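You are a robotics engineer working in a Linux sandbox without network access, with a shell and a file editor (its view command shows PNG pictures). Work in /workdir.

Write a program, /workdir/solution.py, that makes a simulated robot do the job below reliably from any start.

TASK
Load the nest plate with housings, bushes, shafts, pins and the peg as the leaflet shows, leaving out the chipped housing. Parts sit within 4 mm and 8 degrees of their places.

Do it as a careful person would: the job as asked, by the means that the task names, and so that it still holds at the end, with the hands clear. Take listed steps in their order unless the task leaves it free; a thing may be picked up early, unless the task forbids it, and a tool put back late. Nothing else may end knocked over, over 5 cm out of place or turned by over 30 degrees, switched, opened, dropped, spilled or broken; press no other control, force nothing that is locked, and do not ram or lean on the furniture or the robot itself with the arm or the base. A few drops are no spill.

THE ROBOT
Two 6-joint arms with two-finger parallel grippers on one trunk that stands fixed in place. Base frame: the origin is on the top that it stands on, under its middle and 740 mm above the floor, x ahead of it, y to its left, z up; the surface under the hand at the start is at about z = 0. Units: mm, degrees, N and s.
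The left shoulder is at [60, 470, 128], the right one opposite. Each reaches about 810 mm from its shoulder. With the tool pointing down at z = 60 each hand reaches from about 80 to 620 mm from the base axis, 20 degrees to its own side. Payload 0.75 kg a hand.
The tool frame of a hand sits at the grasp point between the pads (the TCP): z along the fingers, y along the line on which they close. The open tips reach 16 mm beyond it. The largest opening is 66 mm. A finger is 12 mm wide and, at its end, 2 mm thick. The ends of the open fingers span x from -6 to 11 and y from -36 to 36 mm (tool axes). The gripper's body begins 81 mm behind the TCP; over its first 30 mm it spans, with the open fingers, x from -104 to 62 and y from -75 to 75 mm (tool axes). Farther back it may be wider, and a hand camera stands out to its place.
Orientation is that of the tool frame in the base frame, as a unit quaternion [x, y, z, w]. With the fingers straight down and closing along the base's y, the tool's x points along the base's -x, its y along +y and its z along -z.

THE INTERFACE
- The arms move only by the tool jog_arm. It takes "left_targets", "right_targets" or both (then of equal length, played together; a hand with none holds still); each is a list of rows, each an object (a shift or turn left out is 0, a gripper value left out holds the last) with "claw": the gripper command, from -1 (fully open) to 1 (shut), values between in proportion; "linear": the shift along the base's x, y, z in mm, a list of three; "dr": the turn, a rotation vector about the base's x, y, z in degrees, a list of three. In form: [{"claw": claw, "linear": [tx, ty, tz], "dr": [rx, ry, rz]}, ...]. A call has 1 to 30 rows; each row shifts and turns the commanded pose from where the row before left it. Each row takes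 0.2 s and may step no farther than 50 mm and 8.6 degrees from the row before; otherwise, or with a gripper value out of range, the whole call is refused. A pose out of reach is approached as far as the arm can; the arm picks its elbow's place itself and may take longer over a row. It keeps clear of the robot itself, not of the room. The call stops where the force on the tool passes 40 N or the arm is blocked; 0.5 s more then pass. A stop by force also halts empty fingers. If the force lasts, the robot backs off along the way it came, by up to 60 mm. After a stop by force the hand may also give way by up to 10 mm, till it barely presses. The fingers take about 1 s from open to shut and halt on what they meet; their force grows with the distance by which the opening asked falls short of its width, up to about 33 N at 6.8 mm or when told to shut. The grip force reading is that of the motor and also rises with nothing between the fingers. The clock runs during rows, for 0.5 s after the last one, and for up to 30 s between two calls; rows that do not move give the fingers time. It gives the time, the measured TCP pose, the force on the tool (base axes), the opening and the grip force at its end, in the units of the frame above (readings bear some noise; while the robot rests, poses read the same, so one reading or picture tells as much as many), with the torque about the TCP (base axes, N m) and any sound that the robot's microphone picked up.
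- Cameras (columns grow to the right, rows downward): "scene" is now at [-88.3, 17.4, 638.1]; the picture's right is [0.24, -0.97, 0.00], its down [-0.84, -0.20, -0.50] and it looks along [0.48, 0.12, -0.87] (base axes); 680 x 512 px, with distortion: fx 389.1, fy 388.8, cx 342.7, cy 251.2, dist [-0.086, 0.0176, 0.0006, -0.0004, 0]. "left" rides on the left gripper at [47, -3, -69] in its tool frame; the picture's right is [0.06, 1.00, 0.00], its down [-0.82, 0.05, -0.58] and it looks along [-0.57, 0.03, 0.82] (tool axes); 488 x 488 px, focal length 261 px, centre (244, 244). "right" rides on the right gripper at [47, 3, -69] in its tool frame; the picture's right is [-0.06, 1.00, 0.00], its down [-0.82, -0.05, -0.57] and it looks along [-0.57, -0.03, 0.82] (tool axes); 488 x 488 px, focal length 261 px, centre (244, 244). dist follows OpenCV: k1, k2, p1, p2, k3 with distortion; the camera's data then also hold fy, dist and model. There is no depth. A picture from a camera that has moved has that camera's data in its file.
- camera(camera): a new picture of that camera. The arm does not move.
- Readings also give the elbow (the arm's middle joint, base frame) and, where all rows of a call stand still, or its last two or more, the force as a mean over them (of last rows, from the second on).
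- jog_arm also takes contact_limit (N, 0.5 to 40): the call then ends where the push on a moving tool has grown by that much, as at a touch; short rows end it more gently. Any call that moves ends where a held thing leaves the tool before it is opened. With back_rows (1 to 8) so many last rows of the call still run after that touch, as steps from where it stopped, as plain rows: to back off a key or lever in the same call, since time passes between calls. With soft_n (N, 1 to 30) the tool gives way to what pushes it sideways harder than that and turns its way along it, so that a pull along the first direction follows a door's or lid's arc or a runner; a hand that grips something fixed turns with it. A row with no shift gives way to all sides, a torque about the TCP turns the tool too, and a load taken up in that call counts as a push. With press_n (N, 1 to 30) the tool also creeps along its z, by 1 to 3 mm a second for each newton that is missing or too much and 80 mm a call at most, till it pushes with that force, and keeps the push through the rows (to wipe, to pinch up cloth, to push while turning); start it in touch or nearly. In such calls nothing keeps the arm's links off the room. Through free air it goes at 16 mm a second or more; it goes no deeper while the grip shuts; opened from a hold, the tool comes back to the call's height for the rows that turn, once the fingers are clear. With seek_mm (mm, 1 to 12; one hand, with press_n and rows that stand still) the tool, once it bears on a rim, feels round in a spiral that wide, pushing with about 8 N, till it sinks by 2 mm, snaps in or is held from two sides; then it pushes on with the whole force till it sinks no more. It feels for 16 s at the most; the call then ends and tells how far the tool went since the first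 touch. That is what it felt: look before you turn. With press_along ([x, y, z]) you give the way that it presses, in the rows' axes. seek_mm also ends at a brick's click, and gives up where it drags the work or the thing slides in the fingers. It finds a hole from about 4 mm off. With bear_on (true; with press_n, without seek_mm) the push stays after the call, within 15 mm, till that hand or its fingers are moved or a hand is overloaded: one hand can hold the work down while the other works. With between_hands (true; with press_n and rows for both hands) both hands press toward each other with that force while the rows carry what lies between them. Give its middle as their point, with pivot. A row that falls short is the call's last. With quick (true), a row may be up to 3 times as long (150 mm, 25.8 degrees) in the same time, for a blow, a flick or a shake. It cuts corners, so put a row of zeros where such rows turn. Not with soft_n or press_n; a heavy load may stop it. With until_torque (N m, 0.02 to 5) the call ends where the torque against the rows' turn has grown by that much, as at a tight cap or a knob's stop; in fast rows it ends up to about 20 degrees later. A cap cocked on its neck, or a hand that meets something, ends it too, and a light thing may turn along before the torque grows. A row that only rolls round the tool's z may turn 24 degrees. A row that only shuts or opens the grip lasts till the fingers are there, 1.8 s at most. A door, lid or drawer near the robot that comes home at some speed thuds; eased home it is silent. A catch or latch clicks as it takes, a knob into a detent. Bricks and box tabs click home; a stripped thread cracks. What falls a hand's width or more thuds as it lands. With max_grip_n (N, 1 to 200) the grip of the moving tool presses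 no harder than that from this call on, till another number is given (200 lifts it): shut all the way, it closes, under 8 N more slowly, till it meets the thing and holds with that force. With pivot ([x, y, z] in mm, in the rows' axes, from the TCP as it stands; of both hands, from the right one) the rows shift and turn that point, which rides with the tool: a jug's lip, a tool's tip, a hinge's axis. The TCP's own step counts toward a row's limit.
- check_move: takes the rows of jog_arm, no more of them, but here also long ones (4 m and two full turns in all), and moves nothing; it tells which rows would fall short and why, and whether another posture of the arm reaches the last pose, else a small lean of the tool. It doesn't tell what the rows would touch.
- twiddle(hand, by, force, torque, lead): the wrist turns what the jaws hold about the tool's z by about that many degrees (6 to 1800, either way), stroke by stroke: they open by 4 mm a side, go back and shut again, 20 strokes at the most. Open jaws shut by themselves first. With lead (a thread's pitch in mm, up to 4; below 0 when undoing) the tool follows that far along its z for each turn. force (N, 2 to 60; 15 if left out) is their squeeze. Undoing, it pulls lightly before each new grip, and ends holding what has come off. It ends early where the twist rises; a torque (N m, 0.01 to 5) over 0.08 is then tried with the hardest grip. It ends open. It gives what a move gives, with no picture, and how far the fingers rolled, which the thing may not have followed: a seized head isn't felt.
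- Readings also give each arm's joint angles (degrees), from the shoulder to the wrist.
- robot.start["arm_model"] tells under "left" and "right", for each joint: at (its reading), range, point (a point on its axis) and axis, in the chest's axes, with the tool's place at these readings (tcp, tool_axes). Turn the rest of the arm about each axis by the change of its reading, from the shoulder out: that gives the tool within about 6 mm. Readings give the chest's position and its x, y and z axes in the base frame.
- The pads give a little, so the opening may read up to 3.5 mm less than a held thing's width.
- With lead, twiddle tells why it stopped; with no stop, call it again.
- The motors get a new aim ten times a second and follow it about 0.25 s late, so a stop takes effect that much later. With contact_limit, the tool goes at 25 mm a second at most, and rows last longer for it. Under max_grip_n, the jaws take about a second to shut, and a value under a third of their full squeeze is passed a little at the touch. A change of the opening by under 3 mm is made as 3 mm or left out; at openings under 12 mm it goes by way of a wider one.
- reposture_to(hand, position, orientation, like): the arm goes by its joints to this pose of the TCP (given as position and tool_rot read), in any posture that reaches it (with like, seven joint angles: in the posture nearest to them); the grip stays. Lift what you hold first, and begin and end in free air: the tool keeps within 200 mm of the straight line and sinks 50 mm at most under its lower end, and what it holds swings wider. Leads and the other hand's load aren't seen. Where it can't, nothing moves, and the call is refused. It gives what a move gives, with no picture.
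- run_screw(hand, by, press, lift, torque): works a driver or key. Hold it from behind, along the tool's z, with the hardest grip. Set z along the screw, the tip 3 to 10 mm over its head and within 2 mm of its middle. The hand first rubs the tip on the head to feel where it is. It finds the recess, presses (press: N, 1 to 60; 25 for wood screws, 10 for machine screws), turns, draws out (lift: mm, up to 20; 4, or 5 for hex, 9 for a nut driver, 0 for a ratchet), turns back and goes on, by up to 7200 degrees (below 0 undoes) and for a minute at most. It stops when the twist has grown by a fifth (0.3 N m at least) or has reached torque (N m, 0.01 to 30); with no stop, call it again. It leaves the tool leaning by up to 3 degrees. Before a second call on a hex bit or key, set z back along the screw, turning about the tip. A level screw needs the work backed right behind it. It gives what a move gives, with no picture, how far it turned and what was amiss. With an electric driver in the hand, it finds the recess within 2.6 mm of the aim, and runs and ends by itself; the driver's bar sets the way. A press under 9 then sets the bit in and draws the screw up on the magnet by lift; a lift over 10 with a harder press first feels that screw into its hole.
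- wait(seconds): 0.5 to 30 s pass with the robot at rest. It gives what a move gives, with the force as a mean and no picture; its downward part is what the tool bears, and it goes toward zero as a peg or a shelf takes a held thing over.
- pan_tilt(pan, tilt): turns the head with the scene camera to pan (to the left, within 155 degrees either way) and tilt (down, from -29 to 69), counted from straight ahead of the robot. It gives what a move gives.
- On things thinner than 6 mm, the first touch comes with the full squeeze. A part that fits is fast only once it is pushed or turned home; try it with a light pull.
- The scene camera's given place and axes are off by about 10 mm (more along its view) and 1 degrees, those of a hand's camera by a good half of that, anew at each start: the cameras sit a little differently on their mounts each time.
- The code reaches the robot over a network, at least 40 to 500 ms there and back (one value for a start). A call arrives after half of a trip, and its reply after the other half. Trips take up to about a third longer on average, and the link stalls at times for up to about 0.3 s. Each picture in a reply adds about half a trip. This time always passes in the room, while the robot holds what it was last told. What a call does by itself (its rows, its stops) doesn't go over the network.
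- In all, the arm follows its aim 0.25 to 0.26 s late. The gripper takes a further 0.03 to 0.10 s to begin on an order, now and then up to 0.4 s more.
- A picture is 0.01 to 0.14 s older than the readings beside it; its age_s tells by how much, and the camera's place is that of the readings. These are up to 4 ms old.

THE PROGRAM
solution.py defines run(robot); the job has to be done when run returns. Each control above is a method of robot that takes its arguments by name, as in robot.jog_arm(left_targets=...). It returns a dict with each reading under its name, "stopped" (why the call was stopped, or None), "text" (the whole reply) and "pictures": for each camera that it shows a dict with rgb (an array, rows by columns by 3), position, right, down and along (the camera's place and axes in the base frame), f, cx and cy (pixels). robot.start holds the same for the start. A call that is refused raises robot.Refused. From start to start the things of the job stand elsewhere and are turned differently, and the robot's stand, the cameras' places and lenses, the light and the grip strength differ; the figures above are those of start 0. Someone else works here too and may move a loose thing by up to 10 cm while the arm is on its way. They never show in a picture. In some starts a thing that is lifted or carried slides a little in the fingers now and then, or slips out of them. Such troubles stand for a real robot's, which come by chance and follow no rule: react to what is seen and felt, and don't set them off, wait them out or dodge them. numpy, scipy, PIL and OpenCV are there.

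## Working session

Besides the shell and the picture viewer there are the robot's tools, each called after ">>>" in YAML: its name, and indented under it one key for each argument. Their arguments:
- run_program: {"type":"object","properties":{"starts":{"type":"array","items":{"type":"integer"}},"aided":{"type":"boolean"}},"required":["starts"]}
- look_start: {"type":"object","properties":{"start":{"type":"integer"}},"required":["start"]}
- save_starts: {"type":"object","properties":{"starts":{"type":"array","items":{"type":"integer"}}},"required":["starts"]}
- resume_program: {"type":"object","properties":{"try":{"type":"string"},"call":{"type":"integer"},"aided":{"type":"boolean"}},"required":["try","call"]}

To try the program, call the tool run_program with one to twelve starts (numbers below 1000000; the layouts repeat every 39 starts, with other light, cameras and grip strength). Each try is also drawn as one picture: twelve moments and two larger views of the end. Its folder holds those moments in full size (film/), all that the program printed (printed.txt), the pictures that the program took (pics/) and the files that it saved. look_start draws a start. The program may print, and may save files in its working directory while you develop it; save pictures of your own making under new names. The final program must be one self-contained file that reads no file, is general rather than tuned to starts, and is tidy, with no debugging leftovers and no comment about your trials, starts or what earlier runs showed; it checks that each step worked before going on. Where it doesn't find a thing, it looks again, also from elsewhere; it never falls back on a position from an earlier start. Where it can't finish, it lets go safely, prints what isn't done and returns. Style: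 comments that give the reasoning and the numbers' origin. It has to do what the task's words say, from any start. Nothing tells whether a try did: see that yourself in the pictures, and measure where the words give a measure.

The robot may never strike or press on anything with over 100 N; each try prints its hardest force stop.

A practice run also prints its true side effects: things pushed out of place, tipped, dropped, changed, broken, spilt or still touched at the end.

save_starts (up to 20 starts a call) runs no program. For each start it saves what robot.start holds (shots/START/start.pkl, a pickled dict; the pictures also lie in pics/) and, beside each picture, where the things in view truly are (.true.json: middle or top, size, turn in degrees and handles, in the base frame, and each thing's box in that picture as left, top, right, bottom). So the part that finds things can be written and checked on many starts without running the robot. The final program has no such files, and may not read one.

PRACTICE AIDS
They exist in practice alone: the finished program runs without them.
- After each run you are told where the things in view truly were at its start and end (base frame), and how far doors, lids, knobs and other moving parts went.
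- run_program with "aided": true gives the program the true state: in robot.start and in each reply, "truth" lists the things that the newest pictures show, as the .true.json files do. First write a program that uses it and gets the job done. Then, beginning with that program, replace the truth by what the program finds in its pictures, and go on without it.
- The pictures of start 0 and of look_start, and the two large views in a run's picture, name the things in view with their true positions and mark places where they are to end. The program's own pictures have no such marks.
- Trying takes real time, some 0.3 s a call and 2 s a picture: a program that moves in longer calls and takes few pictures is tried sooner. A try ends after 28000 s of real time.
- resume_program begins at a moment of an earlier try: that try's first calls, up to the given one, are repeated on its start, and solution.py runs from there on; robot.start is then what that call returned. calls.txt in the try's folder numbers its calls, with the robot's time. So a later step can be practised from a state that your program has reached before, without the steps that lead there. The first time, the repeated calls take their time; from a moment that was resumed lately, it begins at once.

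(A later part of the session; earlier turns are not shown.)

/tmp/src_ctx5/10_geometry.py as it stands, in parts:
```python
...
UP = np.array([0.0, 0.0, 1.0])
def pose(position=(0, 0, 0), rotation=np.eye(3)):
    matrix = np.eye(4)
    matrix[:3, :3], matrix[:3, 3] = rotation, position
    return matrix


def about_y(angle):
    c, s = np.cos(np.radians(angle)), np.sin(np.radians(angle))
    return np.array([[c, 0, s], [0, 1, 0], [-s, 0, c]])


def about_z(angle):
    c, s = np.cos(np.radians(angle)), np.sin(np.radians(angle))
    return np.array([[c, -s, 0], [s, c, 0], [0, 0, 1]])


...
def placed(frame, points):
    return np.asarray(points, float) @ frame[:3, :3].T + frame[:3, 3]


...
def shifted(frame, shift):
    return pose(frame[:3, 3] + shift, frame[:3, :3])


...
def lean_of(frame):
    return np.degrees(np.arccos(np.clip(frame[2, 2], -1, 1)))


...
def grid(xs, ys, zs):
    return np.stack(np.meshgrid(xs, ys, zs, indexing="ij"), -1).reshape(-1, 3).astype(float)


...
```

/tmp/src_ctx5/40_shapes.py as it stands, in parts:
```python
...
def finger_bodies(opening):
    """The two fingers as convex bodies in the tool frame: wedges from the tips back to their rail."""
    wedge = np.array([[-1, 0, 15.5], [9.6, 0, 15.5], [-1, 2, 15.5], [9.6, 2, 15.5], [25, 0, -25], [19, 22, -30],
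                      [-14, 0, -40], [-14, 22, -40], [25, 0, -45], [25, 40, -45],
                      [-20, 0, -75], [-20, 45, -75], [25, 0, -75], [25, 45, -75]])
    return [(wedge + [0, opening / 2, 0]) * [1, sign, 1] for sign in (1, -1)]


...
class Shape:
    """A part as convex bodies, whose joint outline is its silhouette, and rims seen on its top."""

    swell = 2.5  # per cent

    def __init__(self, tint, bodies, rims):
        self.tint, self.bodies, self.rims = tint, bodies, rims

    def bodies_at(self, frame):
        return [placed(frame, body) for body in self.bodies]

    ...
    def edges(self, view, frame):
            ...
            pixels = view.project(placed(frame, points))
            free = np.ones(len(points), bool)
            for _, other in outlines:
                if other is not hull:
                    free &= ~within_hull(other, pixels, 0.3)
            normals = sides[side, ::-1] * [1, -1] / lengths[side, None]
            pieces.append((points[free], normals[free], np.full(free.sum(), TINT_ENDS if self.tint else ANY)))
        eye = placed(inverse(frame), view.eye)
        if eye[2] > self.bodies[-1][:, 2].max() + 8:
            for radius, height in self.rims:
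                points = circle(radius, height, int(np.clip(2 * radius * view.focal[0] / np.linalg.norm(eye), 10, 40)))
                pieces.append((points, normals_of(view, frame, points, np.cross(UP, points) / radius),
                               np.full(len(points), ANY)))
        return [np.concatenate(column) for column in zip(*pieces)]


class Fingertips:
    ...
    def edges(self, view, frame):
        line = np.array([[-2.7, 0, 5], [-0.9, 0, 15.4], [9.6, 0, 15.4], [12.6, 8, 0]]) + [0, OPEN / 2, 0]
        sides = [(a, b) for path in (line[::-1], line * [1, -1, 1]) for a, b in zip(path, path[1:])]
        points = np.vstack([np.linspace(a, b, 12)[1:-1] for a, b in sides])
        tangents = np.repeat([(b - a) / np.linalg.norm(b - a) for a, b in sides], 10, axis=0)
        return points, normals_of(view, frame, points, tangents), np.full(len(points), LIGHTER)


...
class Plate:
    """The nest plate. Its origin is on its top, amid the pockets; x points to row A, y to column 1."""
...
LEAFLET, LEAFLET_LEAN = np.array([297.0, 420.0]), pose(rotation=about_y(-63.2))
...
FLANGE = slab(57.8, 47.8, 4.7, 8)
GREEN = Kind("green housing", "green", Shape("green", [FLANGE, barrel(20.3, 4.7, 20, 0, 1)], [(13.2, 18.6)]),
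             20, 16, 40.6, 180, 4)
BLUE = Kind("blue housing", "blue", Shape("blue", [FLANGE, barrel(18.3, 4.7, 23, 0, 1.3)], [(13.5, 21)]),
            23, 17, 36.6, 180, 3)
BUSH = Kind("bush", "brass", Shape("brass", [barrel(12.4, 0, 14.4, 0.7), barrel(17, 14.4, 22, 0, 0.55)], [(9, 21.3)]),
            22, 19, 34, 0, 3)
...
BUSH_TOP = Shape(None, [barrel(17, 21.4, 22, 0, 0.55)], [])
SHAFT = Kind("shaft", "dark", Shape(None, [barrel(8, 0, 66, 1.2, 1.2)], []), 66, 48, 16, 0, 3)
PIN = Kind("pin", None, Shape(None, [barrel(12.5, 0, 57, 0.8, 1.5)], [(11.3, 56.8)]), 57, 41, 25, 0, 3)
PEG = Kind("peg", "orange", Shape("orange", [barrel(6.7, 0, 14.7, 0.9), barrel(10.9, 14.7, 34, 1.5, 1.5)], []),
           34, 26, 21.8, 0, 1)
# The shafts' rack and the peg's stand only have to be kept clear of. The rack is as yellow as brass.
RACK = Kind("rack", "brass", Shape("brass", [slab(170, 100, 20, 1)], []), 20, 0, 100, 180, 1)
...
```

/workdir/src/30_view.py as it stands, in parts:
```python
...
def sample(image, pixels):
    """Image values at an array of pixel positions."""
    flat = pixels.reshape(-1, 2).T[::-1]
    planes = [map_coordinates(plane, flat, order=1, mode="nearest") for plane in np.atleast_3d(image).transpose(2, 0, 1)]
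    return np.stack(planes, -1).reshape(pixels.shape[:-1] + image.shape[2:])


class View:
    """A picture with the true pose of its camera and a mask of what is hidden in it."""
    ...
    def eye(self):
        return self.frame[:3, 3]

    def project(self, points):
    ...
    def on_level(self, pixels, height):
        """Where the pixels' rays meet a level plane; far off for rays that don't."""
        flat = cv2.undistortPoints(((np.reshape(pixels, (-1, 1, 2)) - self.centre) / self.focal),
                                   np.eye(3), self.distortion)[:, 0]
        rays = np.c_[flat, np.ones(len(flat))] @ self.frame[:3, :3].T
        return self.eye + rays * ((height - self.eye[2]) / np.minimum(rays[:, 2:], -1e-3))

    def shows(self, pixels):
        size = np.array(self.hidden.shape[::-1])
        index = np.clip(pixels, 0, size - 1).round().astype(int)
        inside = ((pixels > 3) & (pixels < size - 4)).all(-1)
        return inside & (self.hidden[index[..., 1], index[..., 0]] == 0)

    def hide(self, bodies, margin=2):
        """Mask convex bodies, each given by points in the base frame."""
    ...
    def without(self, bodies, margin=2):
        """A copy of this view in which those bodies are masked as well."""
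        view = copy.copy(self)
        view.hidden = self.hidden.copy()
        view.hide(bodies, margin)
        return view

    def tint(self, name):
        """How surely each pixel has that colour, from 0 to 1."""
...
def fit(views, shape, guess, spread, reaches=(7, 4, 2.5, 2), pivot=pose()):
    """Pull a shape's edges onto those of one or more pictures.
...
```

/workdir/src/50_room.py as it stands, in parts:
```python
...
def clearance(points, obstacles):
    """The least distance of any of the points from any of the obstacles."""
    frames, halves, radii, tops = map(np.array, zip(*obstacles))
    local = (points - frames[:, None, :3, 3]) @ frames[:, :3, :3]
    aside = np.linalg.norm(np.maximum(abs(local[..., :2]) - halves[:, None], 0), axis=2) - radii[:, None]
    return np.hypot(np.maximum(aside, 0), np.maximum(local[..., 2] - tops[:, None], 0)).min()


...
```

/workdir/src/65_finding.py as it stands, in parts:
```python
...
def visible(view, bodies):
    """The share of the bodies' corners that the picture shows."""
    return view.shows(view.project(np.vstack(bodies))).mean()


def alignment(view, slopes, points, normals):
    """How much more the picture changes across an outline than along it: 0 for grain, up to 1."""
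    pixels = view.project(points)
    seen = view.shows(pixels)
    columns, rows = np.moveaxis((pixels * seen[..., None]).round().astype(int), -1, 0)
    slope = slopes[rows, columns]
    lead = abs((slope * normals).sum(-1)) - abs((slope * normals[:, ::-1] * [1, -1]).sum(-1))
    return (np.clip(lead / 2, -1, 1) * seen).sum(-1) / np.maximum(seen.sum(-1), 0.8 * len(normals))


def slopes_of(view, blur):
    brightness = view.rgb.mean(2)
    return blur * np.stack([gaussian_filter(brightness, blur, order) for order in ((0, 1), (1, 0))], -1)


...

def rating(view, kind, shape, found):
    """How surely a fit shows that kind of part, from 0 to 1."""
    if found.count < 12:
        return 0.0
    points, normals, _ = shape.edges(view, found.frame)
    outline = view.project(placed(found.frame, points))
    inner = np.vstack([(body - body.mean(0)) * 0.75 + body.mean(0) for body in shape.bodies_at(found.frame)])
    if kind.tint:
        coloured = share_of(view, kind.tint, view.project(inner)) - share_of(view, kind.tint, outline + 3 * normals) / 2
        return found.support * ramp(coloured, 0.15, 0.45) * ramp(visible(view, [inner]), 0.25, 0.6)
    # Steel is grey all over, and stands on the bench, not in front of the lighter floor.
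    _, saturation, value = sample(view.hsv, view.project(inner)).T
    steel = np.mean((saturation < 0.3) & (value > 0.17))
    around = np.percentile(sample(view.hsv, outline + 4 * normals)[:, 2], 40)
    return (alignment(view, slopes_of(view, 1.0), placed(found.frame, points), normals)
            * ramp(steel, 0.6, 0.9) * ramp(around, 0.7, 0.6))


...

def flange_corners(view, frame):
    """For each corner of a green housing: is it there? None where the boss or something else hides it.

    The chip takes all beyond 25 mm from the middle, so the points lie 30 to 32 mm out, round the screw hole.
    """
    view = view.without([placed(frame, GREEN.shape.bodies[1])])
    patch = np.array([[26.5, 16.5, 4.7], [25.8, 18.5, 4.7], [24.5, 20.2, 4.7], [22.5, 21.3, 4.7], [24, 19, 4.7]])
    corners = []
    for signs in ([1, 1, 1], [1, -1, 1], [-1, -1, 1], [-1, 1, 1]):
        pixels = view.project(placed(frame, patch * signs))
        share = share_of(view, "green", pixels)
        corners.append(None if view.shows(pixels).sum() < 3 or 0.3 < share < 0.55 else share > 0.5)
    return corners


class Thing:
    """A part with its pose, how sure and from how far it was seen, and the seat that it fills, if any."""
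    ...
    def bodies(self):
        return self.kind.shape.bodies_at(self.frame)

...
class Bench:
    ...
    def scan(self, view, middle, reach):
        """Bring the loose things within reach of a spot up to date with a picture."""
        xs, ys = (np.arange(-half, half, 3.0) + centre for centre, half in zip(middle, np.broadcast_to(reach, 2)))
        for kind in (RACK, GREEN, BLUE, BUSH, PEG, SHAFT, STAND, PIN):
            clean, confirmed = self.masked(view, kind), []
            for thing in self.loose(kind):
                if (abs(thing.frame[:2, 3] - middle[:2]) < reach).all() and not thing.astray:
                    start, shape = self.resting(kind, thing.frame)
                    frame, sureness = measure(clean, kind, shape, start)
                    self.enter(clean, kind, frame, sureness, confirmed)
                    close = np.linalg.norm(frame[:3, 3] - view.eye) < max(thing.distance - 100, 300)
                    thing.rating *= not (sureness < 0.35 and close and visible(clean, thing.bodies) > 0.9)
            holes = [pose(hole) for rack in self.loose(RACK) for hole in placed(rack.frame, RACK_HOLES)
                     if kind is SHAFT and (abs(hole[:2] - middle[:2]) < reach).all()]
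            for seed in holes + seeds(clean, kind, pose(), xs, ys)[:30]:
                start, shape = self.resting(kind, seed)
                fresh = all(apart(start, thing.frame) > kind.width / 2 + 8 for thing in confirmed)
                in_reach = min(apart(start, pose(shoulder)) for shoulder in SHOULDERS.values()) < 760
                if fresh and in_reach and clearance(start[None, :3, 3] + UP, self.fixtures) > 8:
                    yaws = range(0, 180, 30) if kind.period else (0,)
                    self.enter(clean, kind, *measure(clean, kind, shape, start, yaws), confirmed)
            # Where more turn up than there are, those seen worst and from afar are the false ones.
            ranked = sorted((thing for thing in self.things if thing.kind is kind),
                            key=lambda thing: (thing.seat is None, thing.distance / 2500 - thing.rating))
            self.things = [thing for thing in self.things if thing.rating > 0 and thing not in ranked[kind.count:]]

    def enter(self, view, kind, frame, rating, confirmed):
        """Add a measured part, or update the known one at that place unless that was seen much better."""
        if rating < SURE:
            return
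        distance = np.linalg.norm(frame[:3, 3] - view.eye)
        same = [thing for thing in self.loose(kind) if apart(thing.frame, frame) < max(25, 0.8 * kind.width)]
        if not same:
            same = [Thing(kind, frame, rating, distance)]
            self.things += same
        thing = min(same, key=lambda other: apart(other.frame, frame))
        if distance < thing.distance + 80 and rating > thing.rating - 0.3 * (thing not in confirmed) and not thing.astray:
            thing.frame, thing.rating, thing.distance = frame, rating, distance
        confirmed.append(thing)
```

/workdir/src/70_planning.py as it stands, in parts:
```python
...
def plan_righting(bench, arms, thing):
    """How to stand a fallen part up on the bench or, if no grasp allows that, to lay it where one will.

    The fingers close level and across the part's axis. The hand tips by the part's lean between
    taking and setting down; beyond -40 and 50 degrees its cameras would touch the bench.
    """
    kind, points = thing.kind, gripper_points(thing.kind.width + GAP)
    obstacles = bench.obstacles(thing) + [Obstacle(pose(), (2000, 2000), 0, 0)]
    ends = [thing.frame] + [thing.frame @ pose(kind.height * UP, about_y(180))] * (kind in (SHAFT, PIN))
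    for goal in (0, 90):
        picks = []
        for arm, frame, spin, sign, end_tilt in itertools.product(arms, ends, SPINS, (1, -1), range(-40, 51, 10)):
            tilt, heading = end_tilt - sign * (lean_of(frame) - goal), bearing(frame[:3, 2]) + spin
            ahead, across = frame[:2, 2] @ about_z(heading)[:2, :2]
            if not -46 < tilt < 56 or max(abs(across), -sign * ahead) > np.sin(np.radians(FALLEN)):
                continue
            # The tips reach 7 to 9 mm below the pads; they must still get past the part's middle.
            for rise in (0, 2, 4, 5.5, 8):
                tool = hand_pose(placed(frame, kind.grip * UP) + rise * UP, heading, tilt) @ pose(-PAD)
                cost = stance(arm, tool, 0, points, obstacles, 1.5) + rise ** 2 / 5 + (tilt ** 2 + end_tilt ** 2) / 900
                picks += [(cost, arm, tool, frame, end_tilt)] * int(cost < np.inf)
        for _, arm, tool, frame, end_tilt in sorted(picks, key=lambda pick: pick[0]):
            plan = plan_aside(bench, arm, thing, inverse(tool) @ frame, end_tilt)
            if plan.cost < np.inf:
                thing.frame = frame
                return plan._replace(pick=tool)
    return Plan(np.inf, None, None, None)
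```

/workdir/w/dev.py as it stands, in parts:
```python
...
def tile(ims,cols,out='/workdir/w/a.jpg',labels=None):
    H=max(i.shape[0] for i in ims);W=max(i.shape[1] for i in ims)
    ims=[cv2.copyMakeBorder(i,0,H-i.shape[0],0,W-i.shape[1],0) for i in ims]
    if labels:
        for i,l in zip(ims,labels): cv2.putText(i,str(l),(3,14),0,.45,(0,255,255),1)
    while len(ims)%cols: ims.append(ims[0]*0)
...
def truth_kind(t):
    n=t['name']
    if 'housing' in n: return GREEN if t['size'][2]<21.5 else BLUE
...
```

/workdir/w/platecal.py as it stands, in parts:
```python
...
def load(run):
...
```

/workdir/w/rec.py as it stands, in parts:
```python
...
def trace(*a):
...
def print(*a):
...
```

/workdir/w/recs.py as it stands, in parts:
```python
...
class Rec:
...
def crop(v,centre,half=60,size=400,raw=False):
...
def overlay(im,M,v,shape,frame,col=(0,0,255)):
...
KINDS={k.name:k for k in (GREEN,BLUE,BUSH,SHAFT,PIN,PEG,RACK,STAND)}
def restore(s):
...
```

```bash
cd /workdir && cat > w/tr.py <<'E'
import sys,re,glob
for d in sorted(glob.glob(f'/workdir/runs/{sys.argv[1]}*')):
    cur=None
    for l in open(d+'/trace.txt'):
        m=re.match(r'\[(\d+)\] +(.*)',l)
        if not m: continue
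        n,t=int(m.group(1)),m.group(2)
        m=re.match(r'(green|blue|bush|shaft|pin|peg)( housing)? (left|right).*-> (.*)',t)
        if m: cur=[d[-2:],n,m.group(1),m.group(4)];pl=[]
        elif t.startswith(('plunge','wiggled')): pl.append(t[0]+re.sub(r' +',' ',t.split(' ',1)[1]))
        elif t.startswith('seen') and cur:
            if not sys.argv[2:] or cur[2] in sys.argv[2:]: print(*cur,*pl,re.sub(r' +',' ',t))
E
python3 w/tr.py 016 bush shaft pin peg
```

```text
12 318 bush A1 p[-0.7 -0.7 -0.1] seen [-0. -0.5 0.4 0.1 -0.1 -0. ] 0.99 75
12 357 shaft A1 p[-0.2 -0.3 0.7] p[-0.9 0.1 0.4] p[-0.8 -0.2 0.7] seen [ 1.1 0.8 -0.2 1.8 -2.4 0. ] 0.85 55
12 381 pin B3 p[-0.1 -0.2 1.2] p[-0.2 -0.3 -0.6] p[-0.4 0.4 0.3] seen [-1.4 2.8 5.1 2.7 0.7 -0. ] 0.86 107
12 415 pin A2 p[ 0.5 -0.7 -0.2] p[-0.5 -0.2 -1.5] p[-0.1 0.4 0.7] seen [-0.5 0.3 0.5 0.4 0.2 0. ] 0.88 137
12 467 peg READY p[-0.1 0. 0.7] p[-0.1 0.1 1.4] seen [-1.8 2.2 3.7 -1.9 -0.7 -0. ] 1.00 58
12 499 peg READY p[ 0.3 -0.3 -0.6] p[0.4 0. 1.3] seen [-0.2 -0.5 0.2 -0.6 -0.4 -0. ] 1.00 50
13 337 shaft A1 p[ 1.5 -0.5 0.2] p[ 1.6 -0.7 0.3] p[ 2.2 -0.7 1. ] seen [ 2. 2.3 4.9 0.8 -1.5 -0. ] 0.88 56
13 393 pin B3 p[-1. -1.7 -0.4] p[-1.4 -1.8 1.4] p[-1.2 -2. 1.2] seen [-1.4 1.6 0.9 2. 1.1 -0. ] 0.67 116
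14 229 bush A1 p[-1.5 0.4 -0.3] seen [ 0.7 0. 0. 0.1 0.3 -0. ] 0.97 60
14 254 bush B2 p[ 0.1 -1.3 1.1] seen [ 0.5 -0.2 -0.1 0.1 -1.2 0. ] 0.96 69
14 279 shaft B2 p[0.2 0.1 0.6] p[ 0. -0.7 -0.6] p[0.1 0.1 2.4] seen [-1.2 0.5 -0. 1.1 2.5 -0. ] 0.88 69
14 338 pin B1 p[-0.1 -0.8 1.4] p[ 1.5 -0.4 -0.8] p[ 0.3 -0.9 1.3] seen [0.7 2.1 1.6 0.6 2.3 0. ] 0.68 126
15 540 pin B1 p[-0.3 -1.3 -0.1] p[ 0.1 -1. -1.1] p[ 0.5 -1.3 1.5] seen [ 1.3 1.4 2.2 0.3 -1. -0. ] 0.84 122
15 566 pin B3 p[-0.5 -0.5 -0.5] p[-0.3 0.2 0.4] p[-0.2 1.3 1. ] seen [-1.1 1.2 1.4 0.2 0.6 -0. ] 0.81 140
15 608 pin A2 p[-1. 0.7 0.7] p[-0.8 0.5 -1.4] p[ 0. -0. 1.9] seen [ 0.8 0.7 5.1 -1.6 0.9 -0. ] 0.76 105
15 783 peg READY p[-0.2 -0.6 0.6] p[0.2 0.1 1.2] seen [-2. 1.3 4. -2.1 -1.4 -0. ] 0.95 61
16 217 bush B2 p[ 0.7 -0.1 1.2] seen [-0.4 0.1 -0.2 0.2 -1.8 0. ] 1.00 64
16 239 bush A3 p[-0.5 -0.2 -0.2] seen [-0.4 0.3 0. -0.9 -1.1 0. ] 0.97 65
16 293 bush A1 p[ 0.5 0.3 -0.7] seen [ 0.3 2. 5.4 0.4 -0.6 -0. ] 0.97 68
16 609 pin B3 p[ 0.3 1. -0.1] p[ 0.3 0.7 -0.3] p[0.1 0.6 1.1] seen [-2.2 2.4 5.1 2.4 1.1 -0. ] 0.81 104
16 661 pin A2 p[0.3 0. 0.8] p[-0.1 -0.1 1.1] p[-0.7 0.8 1.1] seen [-0.3 0.1 0.4 0.4 0.2 0. ] 0.86 112
16 839 peg READY p[-0.6 -0.1 0.6] p[-0.4 -0.1 1.6] seen [-1.1 1.7 5.4 -2.1 -0.9 0. ] 0.94 49
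16 890 peg READY p[-0.7 -0.3 5.3] w[-0.7 -0. 5.1] p[-0.2 -0.1 0.1] p[-0.1 -0.2 1. ] seen [-1. 1.7 5. -2.1 -0.9 0. ] 1.00 50
16 931 peg READY p[-0.2 0.3 0.2] p[-0.1 0.6 0.3] seen [ 0.7 0.3 0.4 -1.2 -0.1 -0. ] 1.00 46
17 216 bush A3 p[ 1.4 4. 10.4] w[-1.5 -2.5 -0.9] seen [-1.5 1.9 4.3 0.4 -2.1 -0. ] 0.97 75
17 407 pin B3 p[-0.2 -1. 1.2] p[-0.5 -0.2 0.7] p[ 0.1 -0.5 1.5] seen [-1.5 1.1 0.8 3.7 2.1 -0. ] 0.86 107
17 434 pin B1 p[-0.4 -0.4 -0.1] p[ 0.1 1.3 -0.3] p[-0.5 -0.1 1. ] seen [-0.1 0.8 0.1 0.6 -0.4 -0. ] 0.82 119
```

```bash
cd /workdir && awk -F'[][]' '$2>=321 && $2<=338' runs/016_start14/trace.txt | cut -c1-150; echo; awk -F'[][]' '$2>=262 && $2<=293' runs/016_start16/trace.txt | cut -c1-150; echo;  awk -F'[][]' '$2>=98 && $2<=120' runs/016_start13/trace.txt | cut -c1-150; echo; awk -F'[][]' '$2>=225 && $2<=246' runs/016_start17/trace.txt | cut -c1-150; grep -h "held \[" runs/016*/trace.txt | python3 -c "
import sys,re
for l in sys.stdin:
    v=[float(x) for x in re.findall(r'-?\d+\.\d*',l.split('held')[1])]
    if abs(v[2])>3 or abs(v[4])>3: print(l.strip())"
```

```text
[321] hunt shaft [ 271.7 -216.9    0. ] 3
[321] TRUTH [216.0, -225.0, 8.0] 90 [-3.0, 19.0] moved 56.27
[321]   found [ 216. -225.    8.] lean 0.00 0.90 cpu 0.00
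[321] pin right [ 286.  -447.2] -> B3
[323]   plan 0.40 [232.    6.1  49.   -6.1   0. ] [518.3  64.2  62.9  -4.1   0. ]
[325]   close look [-0.3  0.2  0. ] 0.89
[326]   descend 1 [-0.4 -0.9  0.7]
[327]   grasp miss [ 0.1 -0.8 -0.8]
[328]   width 23.70
[330] !! jog_arm stopped in row 7 (right hand): the held thing left the tool; the commanded pose is now the measured one []
[330] PRINT Looking again: stopped in row 7 (right hand): the held thing left the tool.
[338] hunt pin [ 285.7 -445.7    0. ] 3
[338] TRUTH [282.0, -413.0, 13.0] 90 [0.0, 26.0] moved 32.88
[338]   found [ 282. -413.   13.] lean 0.00 0.90 cpu 0.00
[338] pin left [457.2  -7.3] -> B1

[262]   plan 5.01 [211.3  61.5  28.6  -1.5  15. ] [610.3  60.1  48.1  -0.5  15. ]
[264]   close look [-0.1 -1.   0.1] 0.78
[265]   descend 1 [-0.3 -0.9  0.3]
[266]   grasp miss [-0.5 -0.1  0.7]
[267]   width 33.20
[271] DROP bush [ 192.5 -227.9   92.2] 0.00
[271] PRINT Looking again: injected drop.
[279] hunt bush [ 192.5 -228.     0. ] 3
[279] TRUTH [157.0, -270.0, 11.0] 0 [0.0, 22.0] moved 55.00
[279]   found [ 157. -270.   11.] lean 0.00 0.90 cpu 0.00
[279] bush right [ 157. -270.] -> A1
[281]   plan 5.02 [224.4  64.2  28.6   2.8  15. ] [610.3  60.1  48.1  -0.5  15. ]
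[283]   close look [-5.9 -4.4  0. ] 0.79
[284]   descend 1 [0.2 0.1 0.8]
[285]   grasp miss [-0.4 -0.1  0.2]
[286]   width 33.20
[287] !! jog_arm stopped in row 6 (right hand): the held thing left the tool; the commanded pose is now the measured one []
[287] PRINT Looking again: stopped in row 6 (right hand): the held thing left the tool.
[293] hunt bush [ 150.9 -275.4    0. ] 2
[293] TRUTH [153.0, -267.0, 11.0] 0 [0.0, 22.0] moved 8.64
[293]   found [ 153. -267.   11.] lean 0.00 0.90 cpu 0.00
[293] bush right [ 153. -267.] -> A1

[98]   seat [ 0.4  0.3 -0.5] 0.99 68
[98]   seen [-0.7  1.   0.3 -0.5  0.3  0.1] 0.94 145
[98] green housing left [446.7 347.4] -> A3
[100] corners [np.True_, np.True_, np.True_, np.False_]
[100] PRINT Looking again: a chipped housing stays where it is.
[100] green housing left [604.5 399.9] -> A3
[102] corners [np.True_, np.True_, np.True_, np.True_]
[102]   plan 6.94 [547.7  -7.2  25.6   7.6  15. ] [530.5 -54.   39.8 -20.8  15. ]
[104]   close look [0.1 0.1 0.1] 0.95
[105]   descend 1 [ 0.4 -0.2  0.5]
[106]   grasp miss [-0.3 -0.2 -1.8]
[107]   width 46.70
[108] PRINT Looking again: the fingers missed a green housing.
[115] hunt green housing [601.4 401.8   0. ] 3
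[115] TRUTH [605.0, 397.0, 10.0] 0 [0.0, 20.0] moved 6.03
[115]   found [605. 397.  10.] lean 0.00 0.90 cpu 0.00
[115] green housing left [605. 397.] -> A3
[117]   plan 7.10 [551.7  -7.5  25.6  25.5  15. ] [530.5 -54.   39.8 -20.8  15. ]
[119]   close look [0.2 5.2 0.1] 0.94

[225]   descend 3 [ 0.4 -0.3  2. ]
[226]   grasp miss [ 0.1 -0.2 -0.7]
[227]   width 33.40
[231]   held [ 0.3  0.4 -0.7  0.2  0.5  0.4] 0.94 63
[231]   host [-0.3  0.1 -0. ] 0.93 143
[233]   held [ 0.3  0.4 -0.7  0.3  0.5  0.4] 0.95 63
[233]   host [ 0.2 -0.  -0. ] 0.90 120
[235]   held [ 0.2  0.4 -0.7  0.4  0.6  0.4] 0.97 64
[235]   host [-0.3  0.2  0. ] 0.87 111
[239]   descend 3 [0.5 0.5 4.5]
[240]   plunge [ 1.4  4.  10.4]
[241]   wiggled [-1.5 -2.5 -0.9]
[245]   host [ 0.3 -1.8 -0. ] 0.92 79
[245]   seen [-1.5  1.9  4.3  0.4 -2.1 -0. ] 0.97 75
[245] PRINT Looking again: a bush does not seem to sit in A3.
[247]   held [ 0.   0.1  1.  -0.2  4.6 -0.8] 0.89 128
[249]   held [-0.1  0.1  1.3 -0.3  5.2 -0.8] 0.93 129
[251]   held [-0.   0.1  1.2 -0.5  5.4 -0.8] 0.92 129
[393]   held [ -0.2  -0.3 -16.3  -0.4  -0.1   0. ] 0.84 91
[395]   held [ -0.2  -0.2 -16.6  -0.4  -0.1   0. ] 0.91 91
[397]   held [ -0.2  -0.2 -16.6  -0.4  -0.1  -0. ] 0.97 91
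[128]   held [-0.1 -0.1 -4.  -0.4 -0.6  4.3] 0.99 137
[130]   held [-0.1  0.  -4.1 -0.5 -1.1  4.2] 0.96 137
[132]   held [-0.1 -0.  -4.1 -0.3 -1.3  4.6] 1.00 137
[311]   held [  0.1  -0.1   1.1   0.  -10.2  -0.7] 0.53 120
[313]   held [ 0.4 -0.1  2.3 -0.1 -6.2 -0. ] 0.58 122
[315]   held [ 0.3  0.2 -0.2  0.  -8.9  0. ] 0.62 122
[47]   held [ -0.3   0.2 -11.3   0.1  -0.4  -6. ] 0.76 134
[49]   held [ -0.6   0.5 -11.6   0.1  -1.6  -5.7] 0.88 134
[51]   held [ -0.5   0.3 -11.6   0.1  -0.   -5.7] 0.80 134
[304]   held [ -0.2  -0.   -2.2  -0.1 -10.5   0. ] 0.97 60
[914]   held [-0.1 -0.2  0.6  0.3  7.2 -0.2] 0.97 40
[916]   held [ 0.1 -0.2  0.4  0.2  7.6  0.2] 1.00 39
```

```bash
cd /workdir && grep -n "held \[ -0.2  -0.3 -16.3\|held \[ -0.3   0.2 -11.3\|held \[-0.1 -0.1 -4.  \|held \[-0.  *0.1  1.  *-0.2  4.6\|held \[  0.1  -0.1   1.1\|held \[ -0.2  -0.   -2.2" runs/016*/trace.txt | cut -c1-40; for p in "12 384 400" "17 36 52" "16 38 52" "13 38 52"; do set -- $p; grep -q "^\[47\]   held \[ -0.3\|^\[393\]   held \[ -0.2" runs/016_start$1/trace.txt && awk -F'[][]' -v a=$2 -v b=$3 '$2>=a && $2<=b' runs/016_start$1/trace.txt | cut -c1-120; done
```

```text
runs/016_start12/trace.txt:236:[393]   h
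runs/016_start14/trace.txt:66:[128]   he
runs/016_start15/trace.txt:184:[311]   h
runs/016_start16/trace.txt:14:[47]   hel
runs/016_start16/trace.txt:189:[304]   h
[384]   plan 0.41 [343.2  10.3  49.    4.7   0. ] [518.9  64.1  62.8  -3.2   0. ]
[386]   close look [-0.2 -0.1  0. ] 0.90
[387]   descend 1 [ 0.6 -0.4 -0.7]
[388]   grasp miss [0.4 0.4 0.1]
[389]   width 23.80
[393]   held [ -0.2  -0.3 -16.3  -0.4  -0.1   0. ] 0.84 91
[393]   host [-0.3 -1.3  0. ] 0.94 89
[395]   held [ -0.2  -0.2 -16.6  -0.4  -0.1   0. ] 0.91 91
[395]   host [0.2 0.2 0. ] 0.95 92
[397]   held [ -0.2  -0.2 -16.6  -0.4  -0.1  -0. ] 0.97 91
[397]   host [-0.   0.2  0. ] 0.96 89
[38] corners [np.True_, np.True_, np.True_, np.True_]
[38]   plan 5.26 [451.7  -8.6  24.  -25.5   0. ] [515.9 -53.5  38.2   8.1   0. ]
[40]   close look [ 0.7 -0.3  0. ] 0.94
[41]   descend 1 [-0.6 -1.1  0.3]
[42]   grasp miss [-0.3 -0.6  0.1]
[43]   width 39.80
[47]   held [ -0.3   0.2 -11.3   0.1  -0.4  -6. ] 0.76 134
[47]   seat [-0.2 -0.6 -0.1] 1.00 73
[49]   held [ -0.6   0.5 -11.6   0.1  -1.6  -5.7] 0.88 134
[49]   seat [-0.2  0.2  0.4] 1.00 49
[51]   held [ -0.5   0.3 -11.6   0.1  -0.   -5.7] 0.80 134
[51]   seat [-0.1  0.1  0.1] 1.00 44
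```

```bash
cd /workdir && cat > w/hunts.py <<'E'
exec(open('/workdir/w/recs.py').read())
def truths(R,ns):
    out={}
    for n in ns:
        T=R.log[n-1][2].get('truth') or [];T=T if isinstance(T,list) else sum(T.values(),[])
        for t in T: out[t['name'],tuple(np.round(np.array(t['centre'])/8))]=t
    return list(out.values())
def collect(pat):
    out=[]
    for d in sorted(glob.glob(f'/workdir/runs/{pat}*')):
        name=d.split('/')[-1];R=Rec(name);last=None
        for h in pickle.load(open(d+'/hunts.pkl','rb')):
            k=KINDS[h['kind']];_,B=restore(h['state'])
            c=[t for t in truths(R,h['views']) if truth_kind(t) is k and all(np.linalg.norm(o.middle-t['centre'])>22 for o in B.things if o.kind is k) and np.linalg.norm((t['centre']-h['spot'])[:2])<220]
            t=min(c,key=lambda t:np.linalg.norm(t['centre']-h['spot'])) if c else None
            key=(h['kind'],t and tuple(t['centre']))
            if key==last and t: continue
            last=key
            out.append(dict(h,run=name,truth=t,others=c,pics=[(n,R.log[n-1][2]['pictures'],R.views[n]) for n in h['views']]))
    return out
def hviews(h):
    V=[]
    for n,p,(_,side,frame,tool,w,*_2) in h['pics']:
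        p=list(p.values())[0];v=View(dict(p,rgb=cv2.imdecode(p['rgb'],1)),frame);v.hide([placed(tool,b) for b in finger_bodies(w)]);v.n=n;V.append(v)
    return V
if sys.argv[1:2]==['collect']:
    H=sum((collect(p) for p in sys.argv[2:]),[]);pickle.dump(H,open('/workdir/w/hunts.pkl','wb'))
    print(len(H),collections.Counter((h['kind'][:5],h['truth'] and min(h['truth']['tilt']//20*20,180)) for h in H))
E
python3 w/hunts.py collect 016; cat > w/t10.py <<'E'
exec(open('/workdir/w/hunts.py').read())
H=pickle.load(open('w/hunts.pkl','rb'));ims=[];L=[]
for i,h in enumerate(H):
    if h['truth'] and h['truth']['tilt']>8:
        V=hviews(h)
        for j in range(3):
            ims.append(crop(V[min(j,len(V)-1)],h['truth']['centre'],55,200)[0]);L.append(f"{i} {h['kind'][:5]} {h['truth']['tilt']}")
tile(ims,6,labels=L)
E
python3 w/t10.py
```

```text
55 Counter({('green', 0): 14, ('bush', 0): 8, ('blue ', 0): 6, ('pin', 0): 6, ('pin', None): 4, ('peg', 0): 4, ('bush', 60): 2, ('shaft', 80): 2, ('shaft', 0): 2, ('pin', 80): 2, ('bush', 180): 1, ('bush', 20): 1, ('green', 180): 1, ('pin', 40): 1, ('peg', 80): 1})
```

View /workdir/w/a.jpg

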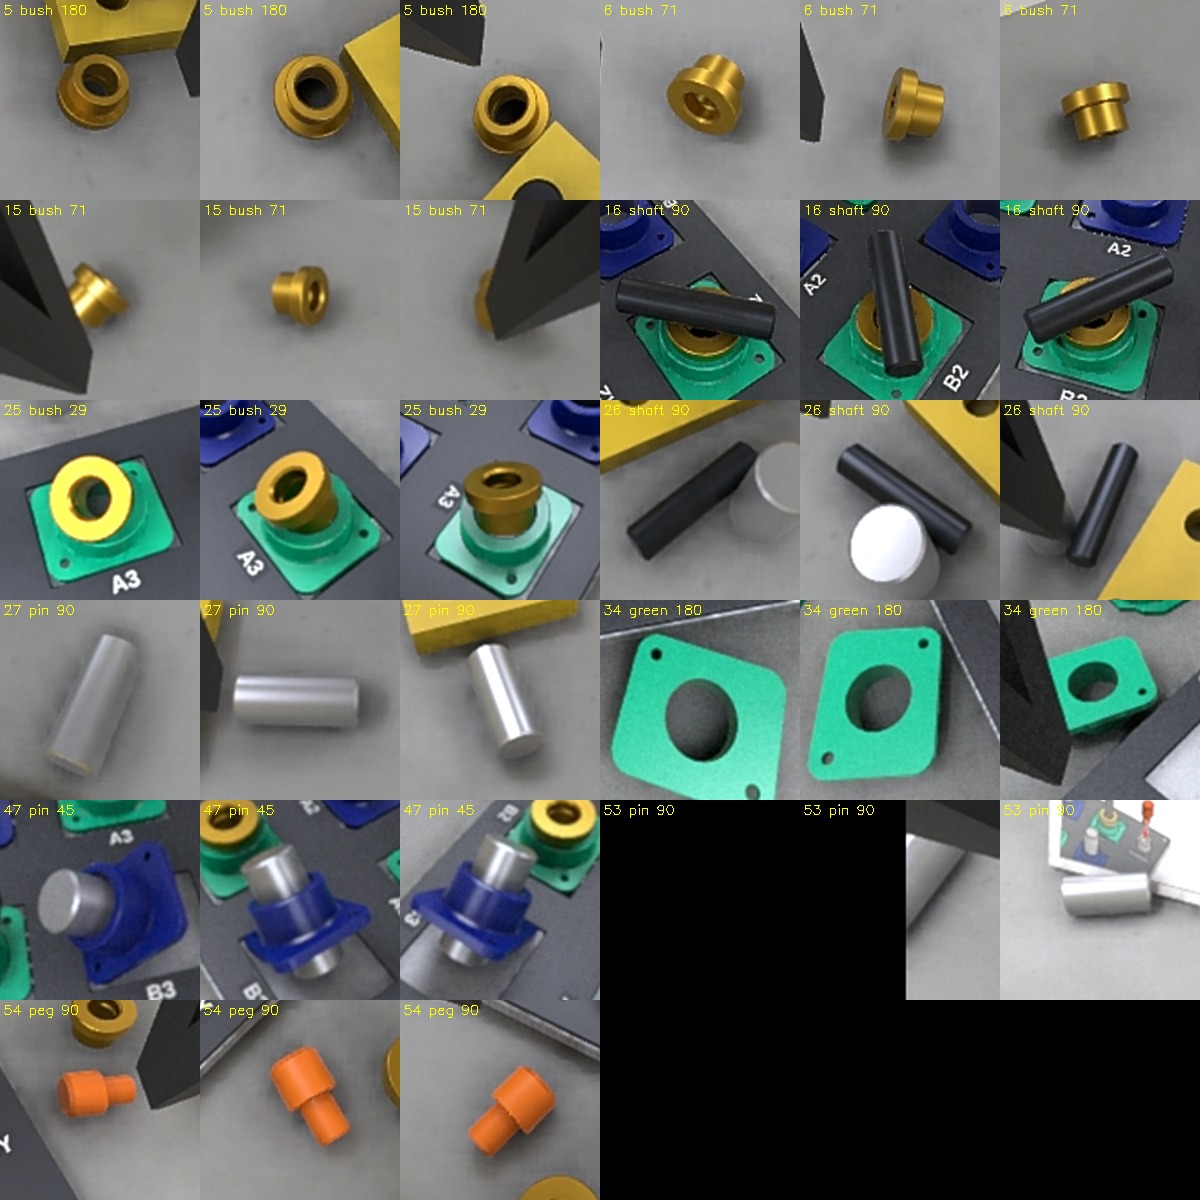

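```bash
cd /workdir && python3 - <<'E'
def sub(path,a,b,n=1):
    s=open(path).read();assert s.count(a)>=1,(path,a);open(path,'w').write(s.replace(a,b) if n==0 else s.replace(a,b,n))
F='/workdir/src/65_finding.py'
s=open(F).read()
a=s.index('def alignment(');b=s.index('def rating(')
s=s[:a]+'''def slopes_of(image, blur):
    return blur * np.stack([gaussian_filter(image, blur, order) for order in ((0, 1), (1, 0))], -1)


def alignment(view, slopes, shape, frame, shifts=np.zeros(3), count=60):
    """How much more a picture changes across a part's outline than along it: 0 for grain, up to 1.

    It is worked out for each of an array of small shifts of the part.
    """
    points, normals, _ = shape.edges(view, frame)
    thin = slice(None, None, 1 + len(points) // count)
    pixels, normals = view.project(shifts[..., None, :] + placed(frame, points[thin])), normals[thin]
    seen = view.shows(pixels)
    columns, rows = np.moveaxis((pixels * seen[..., None]).round().astype(int), -1, 0)
    slope = slopes[rows, columns]
    lead = abs((slope * normals).sum(-1)) - abs((slope * normals[:, ::-1] * [1, -1]).sum(-1))
    return (np.clip(lead / 2, -1, 1) * seen).sum(-1) / np.maximum(seen.sum(-1), 0.8 * len(normals))


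def seeds(view, kind, tint, rests, xs, ys):
    """Poses on a grid where the picture looks like a part in one of those rest poses, the likeliest first."""
    spots = grid(xs, ys, [0]).reshape(len(xs), len(ys), 3)
    scores = np.zeros((len(rests), len(xs), len(ys)))
    if tint:
        pixels = view.project(spots + placed(rests[0], kind.height / 2 * UP))
        # A bore shows the bench, and would push the peak off the middle.
        patches = binary_fill_holes((sample(view.tint(tint), pixels) > 0.5) & view.shows(pixels))
        scores[0], least = gaussian_filter(1.0 * patches, max(kind.width, kind.height / 2) / 3 / (xs[1] - xs[0])), 0.2
    else:
        # Bare steel is as grey as the bench; only its outline tells. That changes little within a tile.
        distance = np.linalg.norm(spots.mean((0, 1)) - view.eye)
        slopes, least = slopes_of(view.rgb.mean(2), np.clip(1.5 * view.focal[0] / distance, 1, 2.5)), 0.28
        for i, j in itertools.product(range(0, len(xs), 16), range(0, len(ys), 16)):
            tile = spots[i:i + 16, j:j + 16]
            if view.shows(view.project(tile)).any():
                middle = tile.mean((0, 1))
                scores[:, i:i + 16, j:j + 16] = [
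                    alignment(view, slopes, kind.shape, shifted(rest, middle), tile - middle) for rest in rests]
    score = scores.max(0)
    peaks = np.argwhere((score == maximum_filter(score, 9)) & (score > least))
    return [shifted(rests[scores[:, i, j].argmax()], spots[i, j]) for i, j in sorted(peaks, key=lambda at: -score[tuple(at)])]


'''+s[b:]
open(F,'w').write(s)
sub(F,"alignment(view, slopes_of(view, 1.0), placed(found.frame, points), normals)","alignment(view, slopes_of(view.rgb.mean(2), 1.0), shape, found.frame, count=500)")
sub(F,"seeds(clean, kind, pose(), xs, ys)","seeds(clean, kind, kind.tint, [pose()], xs, ys)")
sub(F,'''def flange_corners(''','''def centred(kind, middle, rotation):
    return pose(middle, rotation) @ pose(-kind.height / 2 * UP)


def attitudes(kind):
    """Rotations of a part, close enough together for a fit to get from the nearest to the true one."""
    if kind in REVERSIBLE:
        leans = [(0, 1), (20, 8), (40, 12), (58, 20), (74, 24), (90, 24)]
    else:
        leans = [(0, 1), (30, 8), (70, 12), (95, 12), (120, 12), (150, 8), (180, 1)]
    return [about_z(toward) @ about_y(lean) @ about_z(yaw) for lean, count in leans
            for toward in np.arange(count) * 360 / count for yaw in range(0, kind.period or 1, 30 if count == 1 else 90)]


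def locate(views, kind, spot, level):
    """A part in any pose within 170 mm of a spot, as pictures from several sides agree on it, with its rating.

    Each picture suggests rays; along these all attitudes are tried in all pictures, and the best are fitted.
    """
    tint, (xs, ys) = kind.shape.tint, (np.arange(-170, 170, 3.0) + middle for middle in spot[:2])
    rests = [centred(kind, (level + kind.width / 2) * UP, about_z(yaw) @ about_y(90)) for yaw in range(0, 180, 15)]
    rests.append(pose(level * UP))
    slopes = [slopes_of(20 * view.tint(tint) if tint else view.rgb.mean(2), 2.0) for view in views]
    around, starts = grid(np.arange(-6, 7, 3), np.arange(-6, 7, 3), [0]), []
    for view in views:
        for seed in seeds(view, kind, tint, rests, xs, ys)[:2 if tint else 3]:
            pixel = view.project(placed(seed, kind.height / 2 * UP))
            ray = np.vstack([view.on_level(pixel, height) for height in np.arange(8, 66, 4)])
            shifts = (ray[:, None] - ray[5] + around).reshape(-1, 3)
            for rotation in attitudes(kind):
                frame = centred(kind, ray[5], rotation)
                scores = sum(alignment(other, slope, kind.shape, frame, shifts, 30) for other, slope in zip(views, slopes))
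                # Nothing reaches into the bench.
                scores *= shifts[:, 2] + np.vstack(kind.shape.bodies_at(frame))[:, 2].min() > -6
                starts.append((scores.max(), shifted(frame, shifts[scores.argmax()])))
    best = None, 0.0
    for _, start in sorted(starts, key=lambda pair: -pair[0])[:20]:
        found = fit(views, kind.shape, start, [5, 5, 5, 15, 15, 25 if kind.period else 0.01], (8, 6, 4, 2.5, 2),
                    pose(kind.height / 2 * UP))
        weights = np.array([visible(view, kind.shape.bodies_at(found.frame)) for view in views])
        sureness = weights @ [rating(view, kind, kind.shape, found) for view in views] / max(weights.sum(), 1.2)
        if sureness > best[1]:
            best = found.frame, sureness
    return best


def flange_corners(''')
sub(F,'''    def enter(self''','''    def find_astray(self, views, kind, spot):
        """A part of that kind that is not yet known, in whatever pose, near a spot; or None."""
        known = [body for thing in self.things for body in thing.bodies
                 if thing.kind is kind or (kind, thing.kind) == (BUSH, RACK)]
        sheet = placed(self.leaflet @ LEAFLET_LEAN, grid([25, 303], [-216, 216], [0]))
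        level = Plate.TOP + 3 if clearance(spot[None], [self.plate_obstacle]) == 0 else 0
        frame, sureness = locate([view.without(known + [sheet], 1) for view in views], kind, spot, level)
        trace("  locate", sureness)  #D
        if sureness < SURE:
            return None
        thing = Thing(kind, frame, sureness, np.linalg.norm(frame[:3, 3] - views[0].eye))
        thing.astray = True
        return thing

    def enter(self''')
S='/workdir/src/40_shapes.py'
sub(S,'''# The shafts' rack''','''REVERSIBLE = (SHAFT, PIN)  # both ends are alike
# The shafts' rack''')
sub(S,"66, 48, 16, 0, 3)","66, 39, 16, 0, 3)")
sub(S,"57, 41, 25, 0, 3)","57, 34, 25, 0, 3)")
sub(S,"34, 26, 21.8, 0, 1)","34, 25, 21.8, 0, 1)")
sub(S,'''        if eye[2] > self.bodies[-1][:, 2].max() + 8:
            for radius, height in self.rims:
''','''        low, high = self.bodies[0][:, 2].min(), self.bodies[-1][:, 2].max()
        for radius, height in self.rims:
            if eye[2] > high + 8 if height > (low + high) / 2 else eye[2] < low - 8:
''')
sub('/workdir/src/70_planning.py',"(kind in (SHAFT, PIN))","(kind in REVERSIBLE)")
sub(S,"[(13.2, 18.6)]","[(13.2, 18.6), (12.9, 0)]")
sub(S,"[(13.5, 21)]","[(13.5, 21), (13.5, 0)]")
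sub(S,"[(9, 21.3)]","[(9, 21.3), (8.6, 0)]")
sub(S,"[(11.3, 56.8)]","[(11.3, 56.8), (11.3, 0.2)]")
sub(S,"rims seen on its top","rims seen on its ends")
E
cat > w/t11.py <<'E'
exec(open('/workdir/w/hunts.py').read())
import time
H=pickle.load(open('w/hunts.pkl','rb'));ims=[];L=[]
SURE=0.01
sel=eval(sys.argv[1])
for i,h in enumerate(H):
    t=h['truth']
    if not sel(i,h,t): continue
    V=hviews(h);k=KINDS[h['kind']];_,B=restore(h['state']);t0=time.time()
    th=B.find_astray(V,k,h['spot'])
    s=f"{i} {h['run'][-2:]} {k.name[:5]} {len(V)}v truth {t and (t['tilt'],t['centre'][2],round(np.linalg.norm((t['centre']-h['spot'])[:2])))}"
    if th:
        s+=f" -> r{th.rating:.2f} lean {lean_of(th.frame):.0f} d {(th.middle-(t['centre'] if t else 0)).round()}"
        for j in range(3):
            v=V[min(j,len(V)-1)];im,M=crop(v,th.middle,55,160);ims.append(overlay(im,M,v,k.shape,th.frame));L.append(f"{i} {th.rating:.2f}")
    print(s,f'{time.time()-t0:.0f}s',flush=True)
tile(ims,9,labels=L,out=sys.argv[2] if sys.argv[2:] else 'w/a.jpg')
E
export OMP_NUM_THREADS=1; (python3 w/t11.py "lambda i,h,t:t and t['tilt']>8" > /tmp/o1 &  python3 w/t11.py "lambda i,h,t:(not t or t['tilt']<=8) and (i%2 or not t)" w/b.jpg > /tmp/o2; wait); cat /tmp/o1 /tmp/o2
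```

```text
5 12 bush 3v truth (180, 11.0, 55) -> r0.98 lean 179 d [ 7. -1. -2.] 1s
6 12 bush 3v truth (71, 15.0, 24) -> r0.89 lean 71 d [ 6. -3. -1.] 1s
15 13 bush 3v truth (71, 15.0, 88) -> r0.80 lean 73 d [ 4.  2. -0.] 1s
16 13 shaft 3v truth (90, 50.0, 3) -> r0.59 lean 77 d [ 4.  3. -8.] 6s
25 14 bush 3v truth (29, 39.0, 6) -> r0.72 lean 29 d [ 1.  1. -0.] 1s
26 14 shaft 3v truth (90, 8.0, 56) -> r0.94 lean 90 d [ 2.  1. -1.] 5s
27 14 pin 3v truth (90, 13.0, 33) -> r0.66 lean 90 d [ 1.  1. -3.] 6s
34 15 green 3v truth (180, 10.0, 82) -> r0.97 lean 179 d [ 3.  6. -0.] 2s
47 16 pin 3v truth (45, 42.0, 18) -> r0.25 lean 23 d [  1.  18. -11.] 6s
53 17 pin 3v truth (90, 12.0, 202) -> r0.38 lean 90 d [-128.  -42.    1.] 6s
54 17 peg 3v truth (90, 11.0, 72) -> r0.96 lean 92 d [ 6. -2. -3.] 1s
1 12 green 3v truth (0, 10.0, 8) -> r0.95 lean 0 d [-0. -0. -1.] 2s
3 12 green 3v truth (0, 24.0, 3) -> r0.87 lean 1 d [-1.  2.  0.] 2s
7 12 pin 3v truth (0, 43.0, 3) -> r0.50 lean 13 d [ 6.  4. -0.] 6s
8 12 pin 3v truth None -> r0.47 lean 75 d [389. -57.  22.] 6s
9 12 peg 3v truth (0, 35.0, 3) -> r0.98 lean 2 d [ 4.  3. -1.] 1s
11 13 green 3v truth (0, 10.0, 6) -> r0.95 lean 0 d [ 0.  5. -1.] 2s
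13 13 bush 3v truth (0, 31.0, 4) -> r0.73 lean 2 d [ 2.  1. -0.] 1s
17 13 shaft 3v truth (0, 47.0, 3) -> r0.73 lean 1 d [ 1.  1. -1.] 5s
19 13 pin 3v truth None -> r0.34 lean 91 d [251.  39.  15.] 6s
20 13 pin 3v truth None -> r0.42 lean 85 d [271.  86.  19.] 6s
21 13 pin 3v truth None -> r0.11 lean 78 d [ 474. -215.   21.] 7s
23 14 green 3v truth (0, 24.0, 3) -> r0.84 lean 1 d [ 2.  2. -0.] 2s
29 14 peg 3v truth (0, 35.0, 2) -> r0.88 lean 3 d [ 2.  1. -1.] 1s
31 15 green 3v truth (0, 10.0, 96) -> r0.89 lean 1 d [ 0.  4. -1.] 2s
33 15 green 3v truth (0, 10.0, 2) -> r0.90 lean 1 d [ 1.  6. -1.] 2s
35 15 blue  3v truth (0, 12.0, 190) -> r0.82 lean 0 d [ 5.  9. -1.] 2s
37 15 bush 3v truth (0, 31.0, 9) -> r0.70 lean 3 d [ 8.  6. -0.] 1s
39 15 peg 3v truth (0, 35.0, 10) -> r0.88 lean 4 d [ 9.  6. -1.] 1s
41 16 bush 3v truth (0, 11.0, 12) -> r0.90 lean 1 d [-6. -4. -1.] 1s
43 16 bush 2v truth (0, 11.0, 9) -> r0.68 lean 2 d [-4. -4. -2.] 1s
45 16 shaft 3v truth (0, 47.0, 8) -> r0.71 lean 2 d [-5. -4. -1.] 5s
49 16 peg 3v truth (0, 35.0, 9) -> r0.89 lean 4 d [-5. -4. -1.] 1s
51 17 blue  3v truth (0, 12.0, 36) -> r0.93 lean 0 d [ 6. -2. -1.] 2s
```

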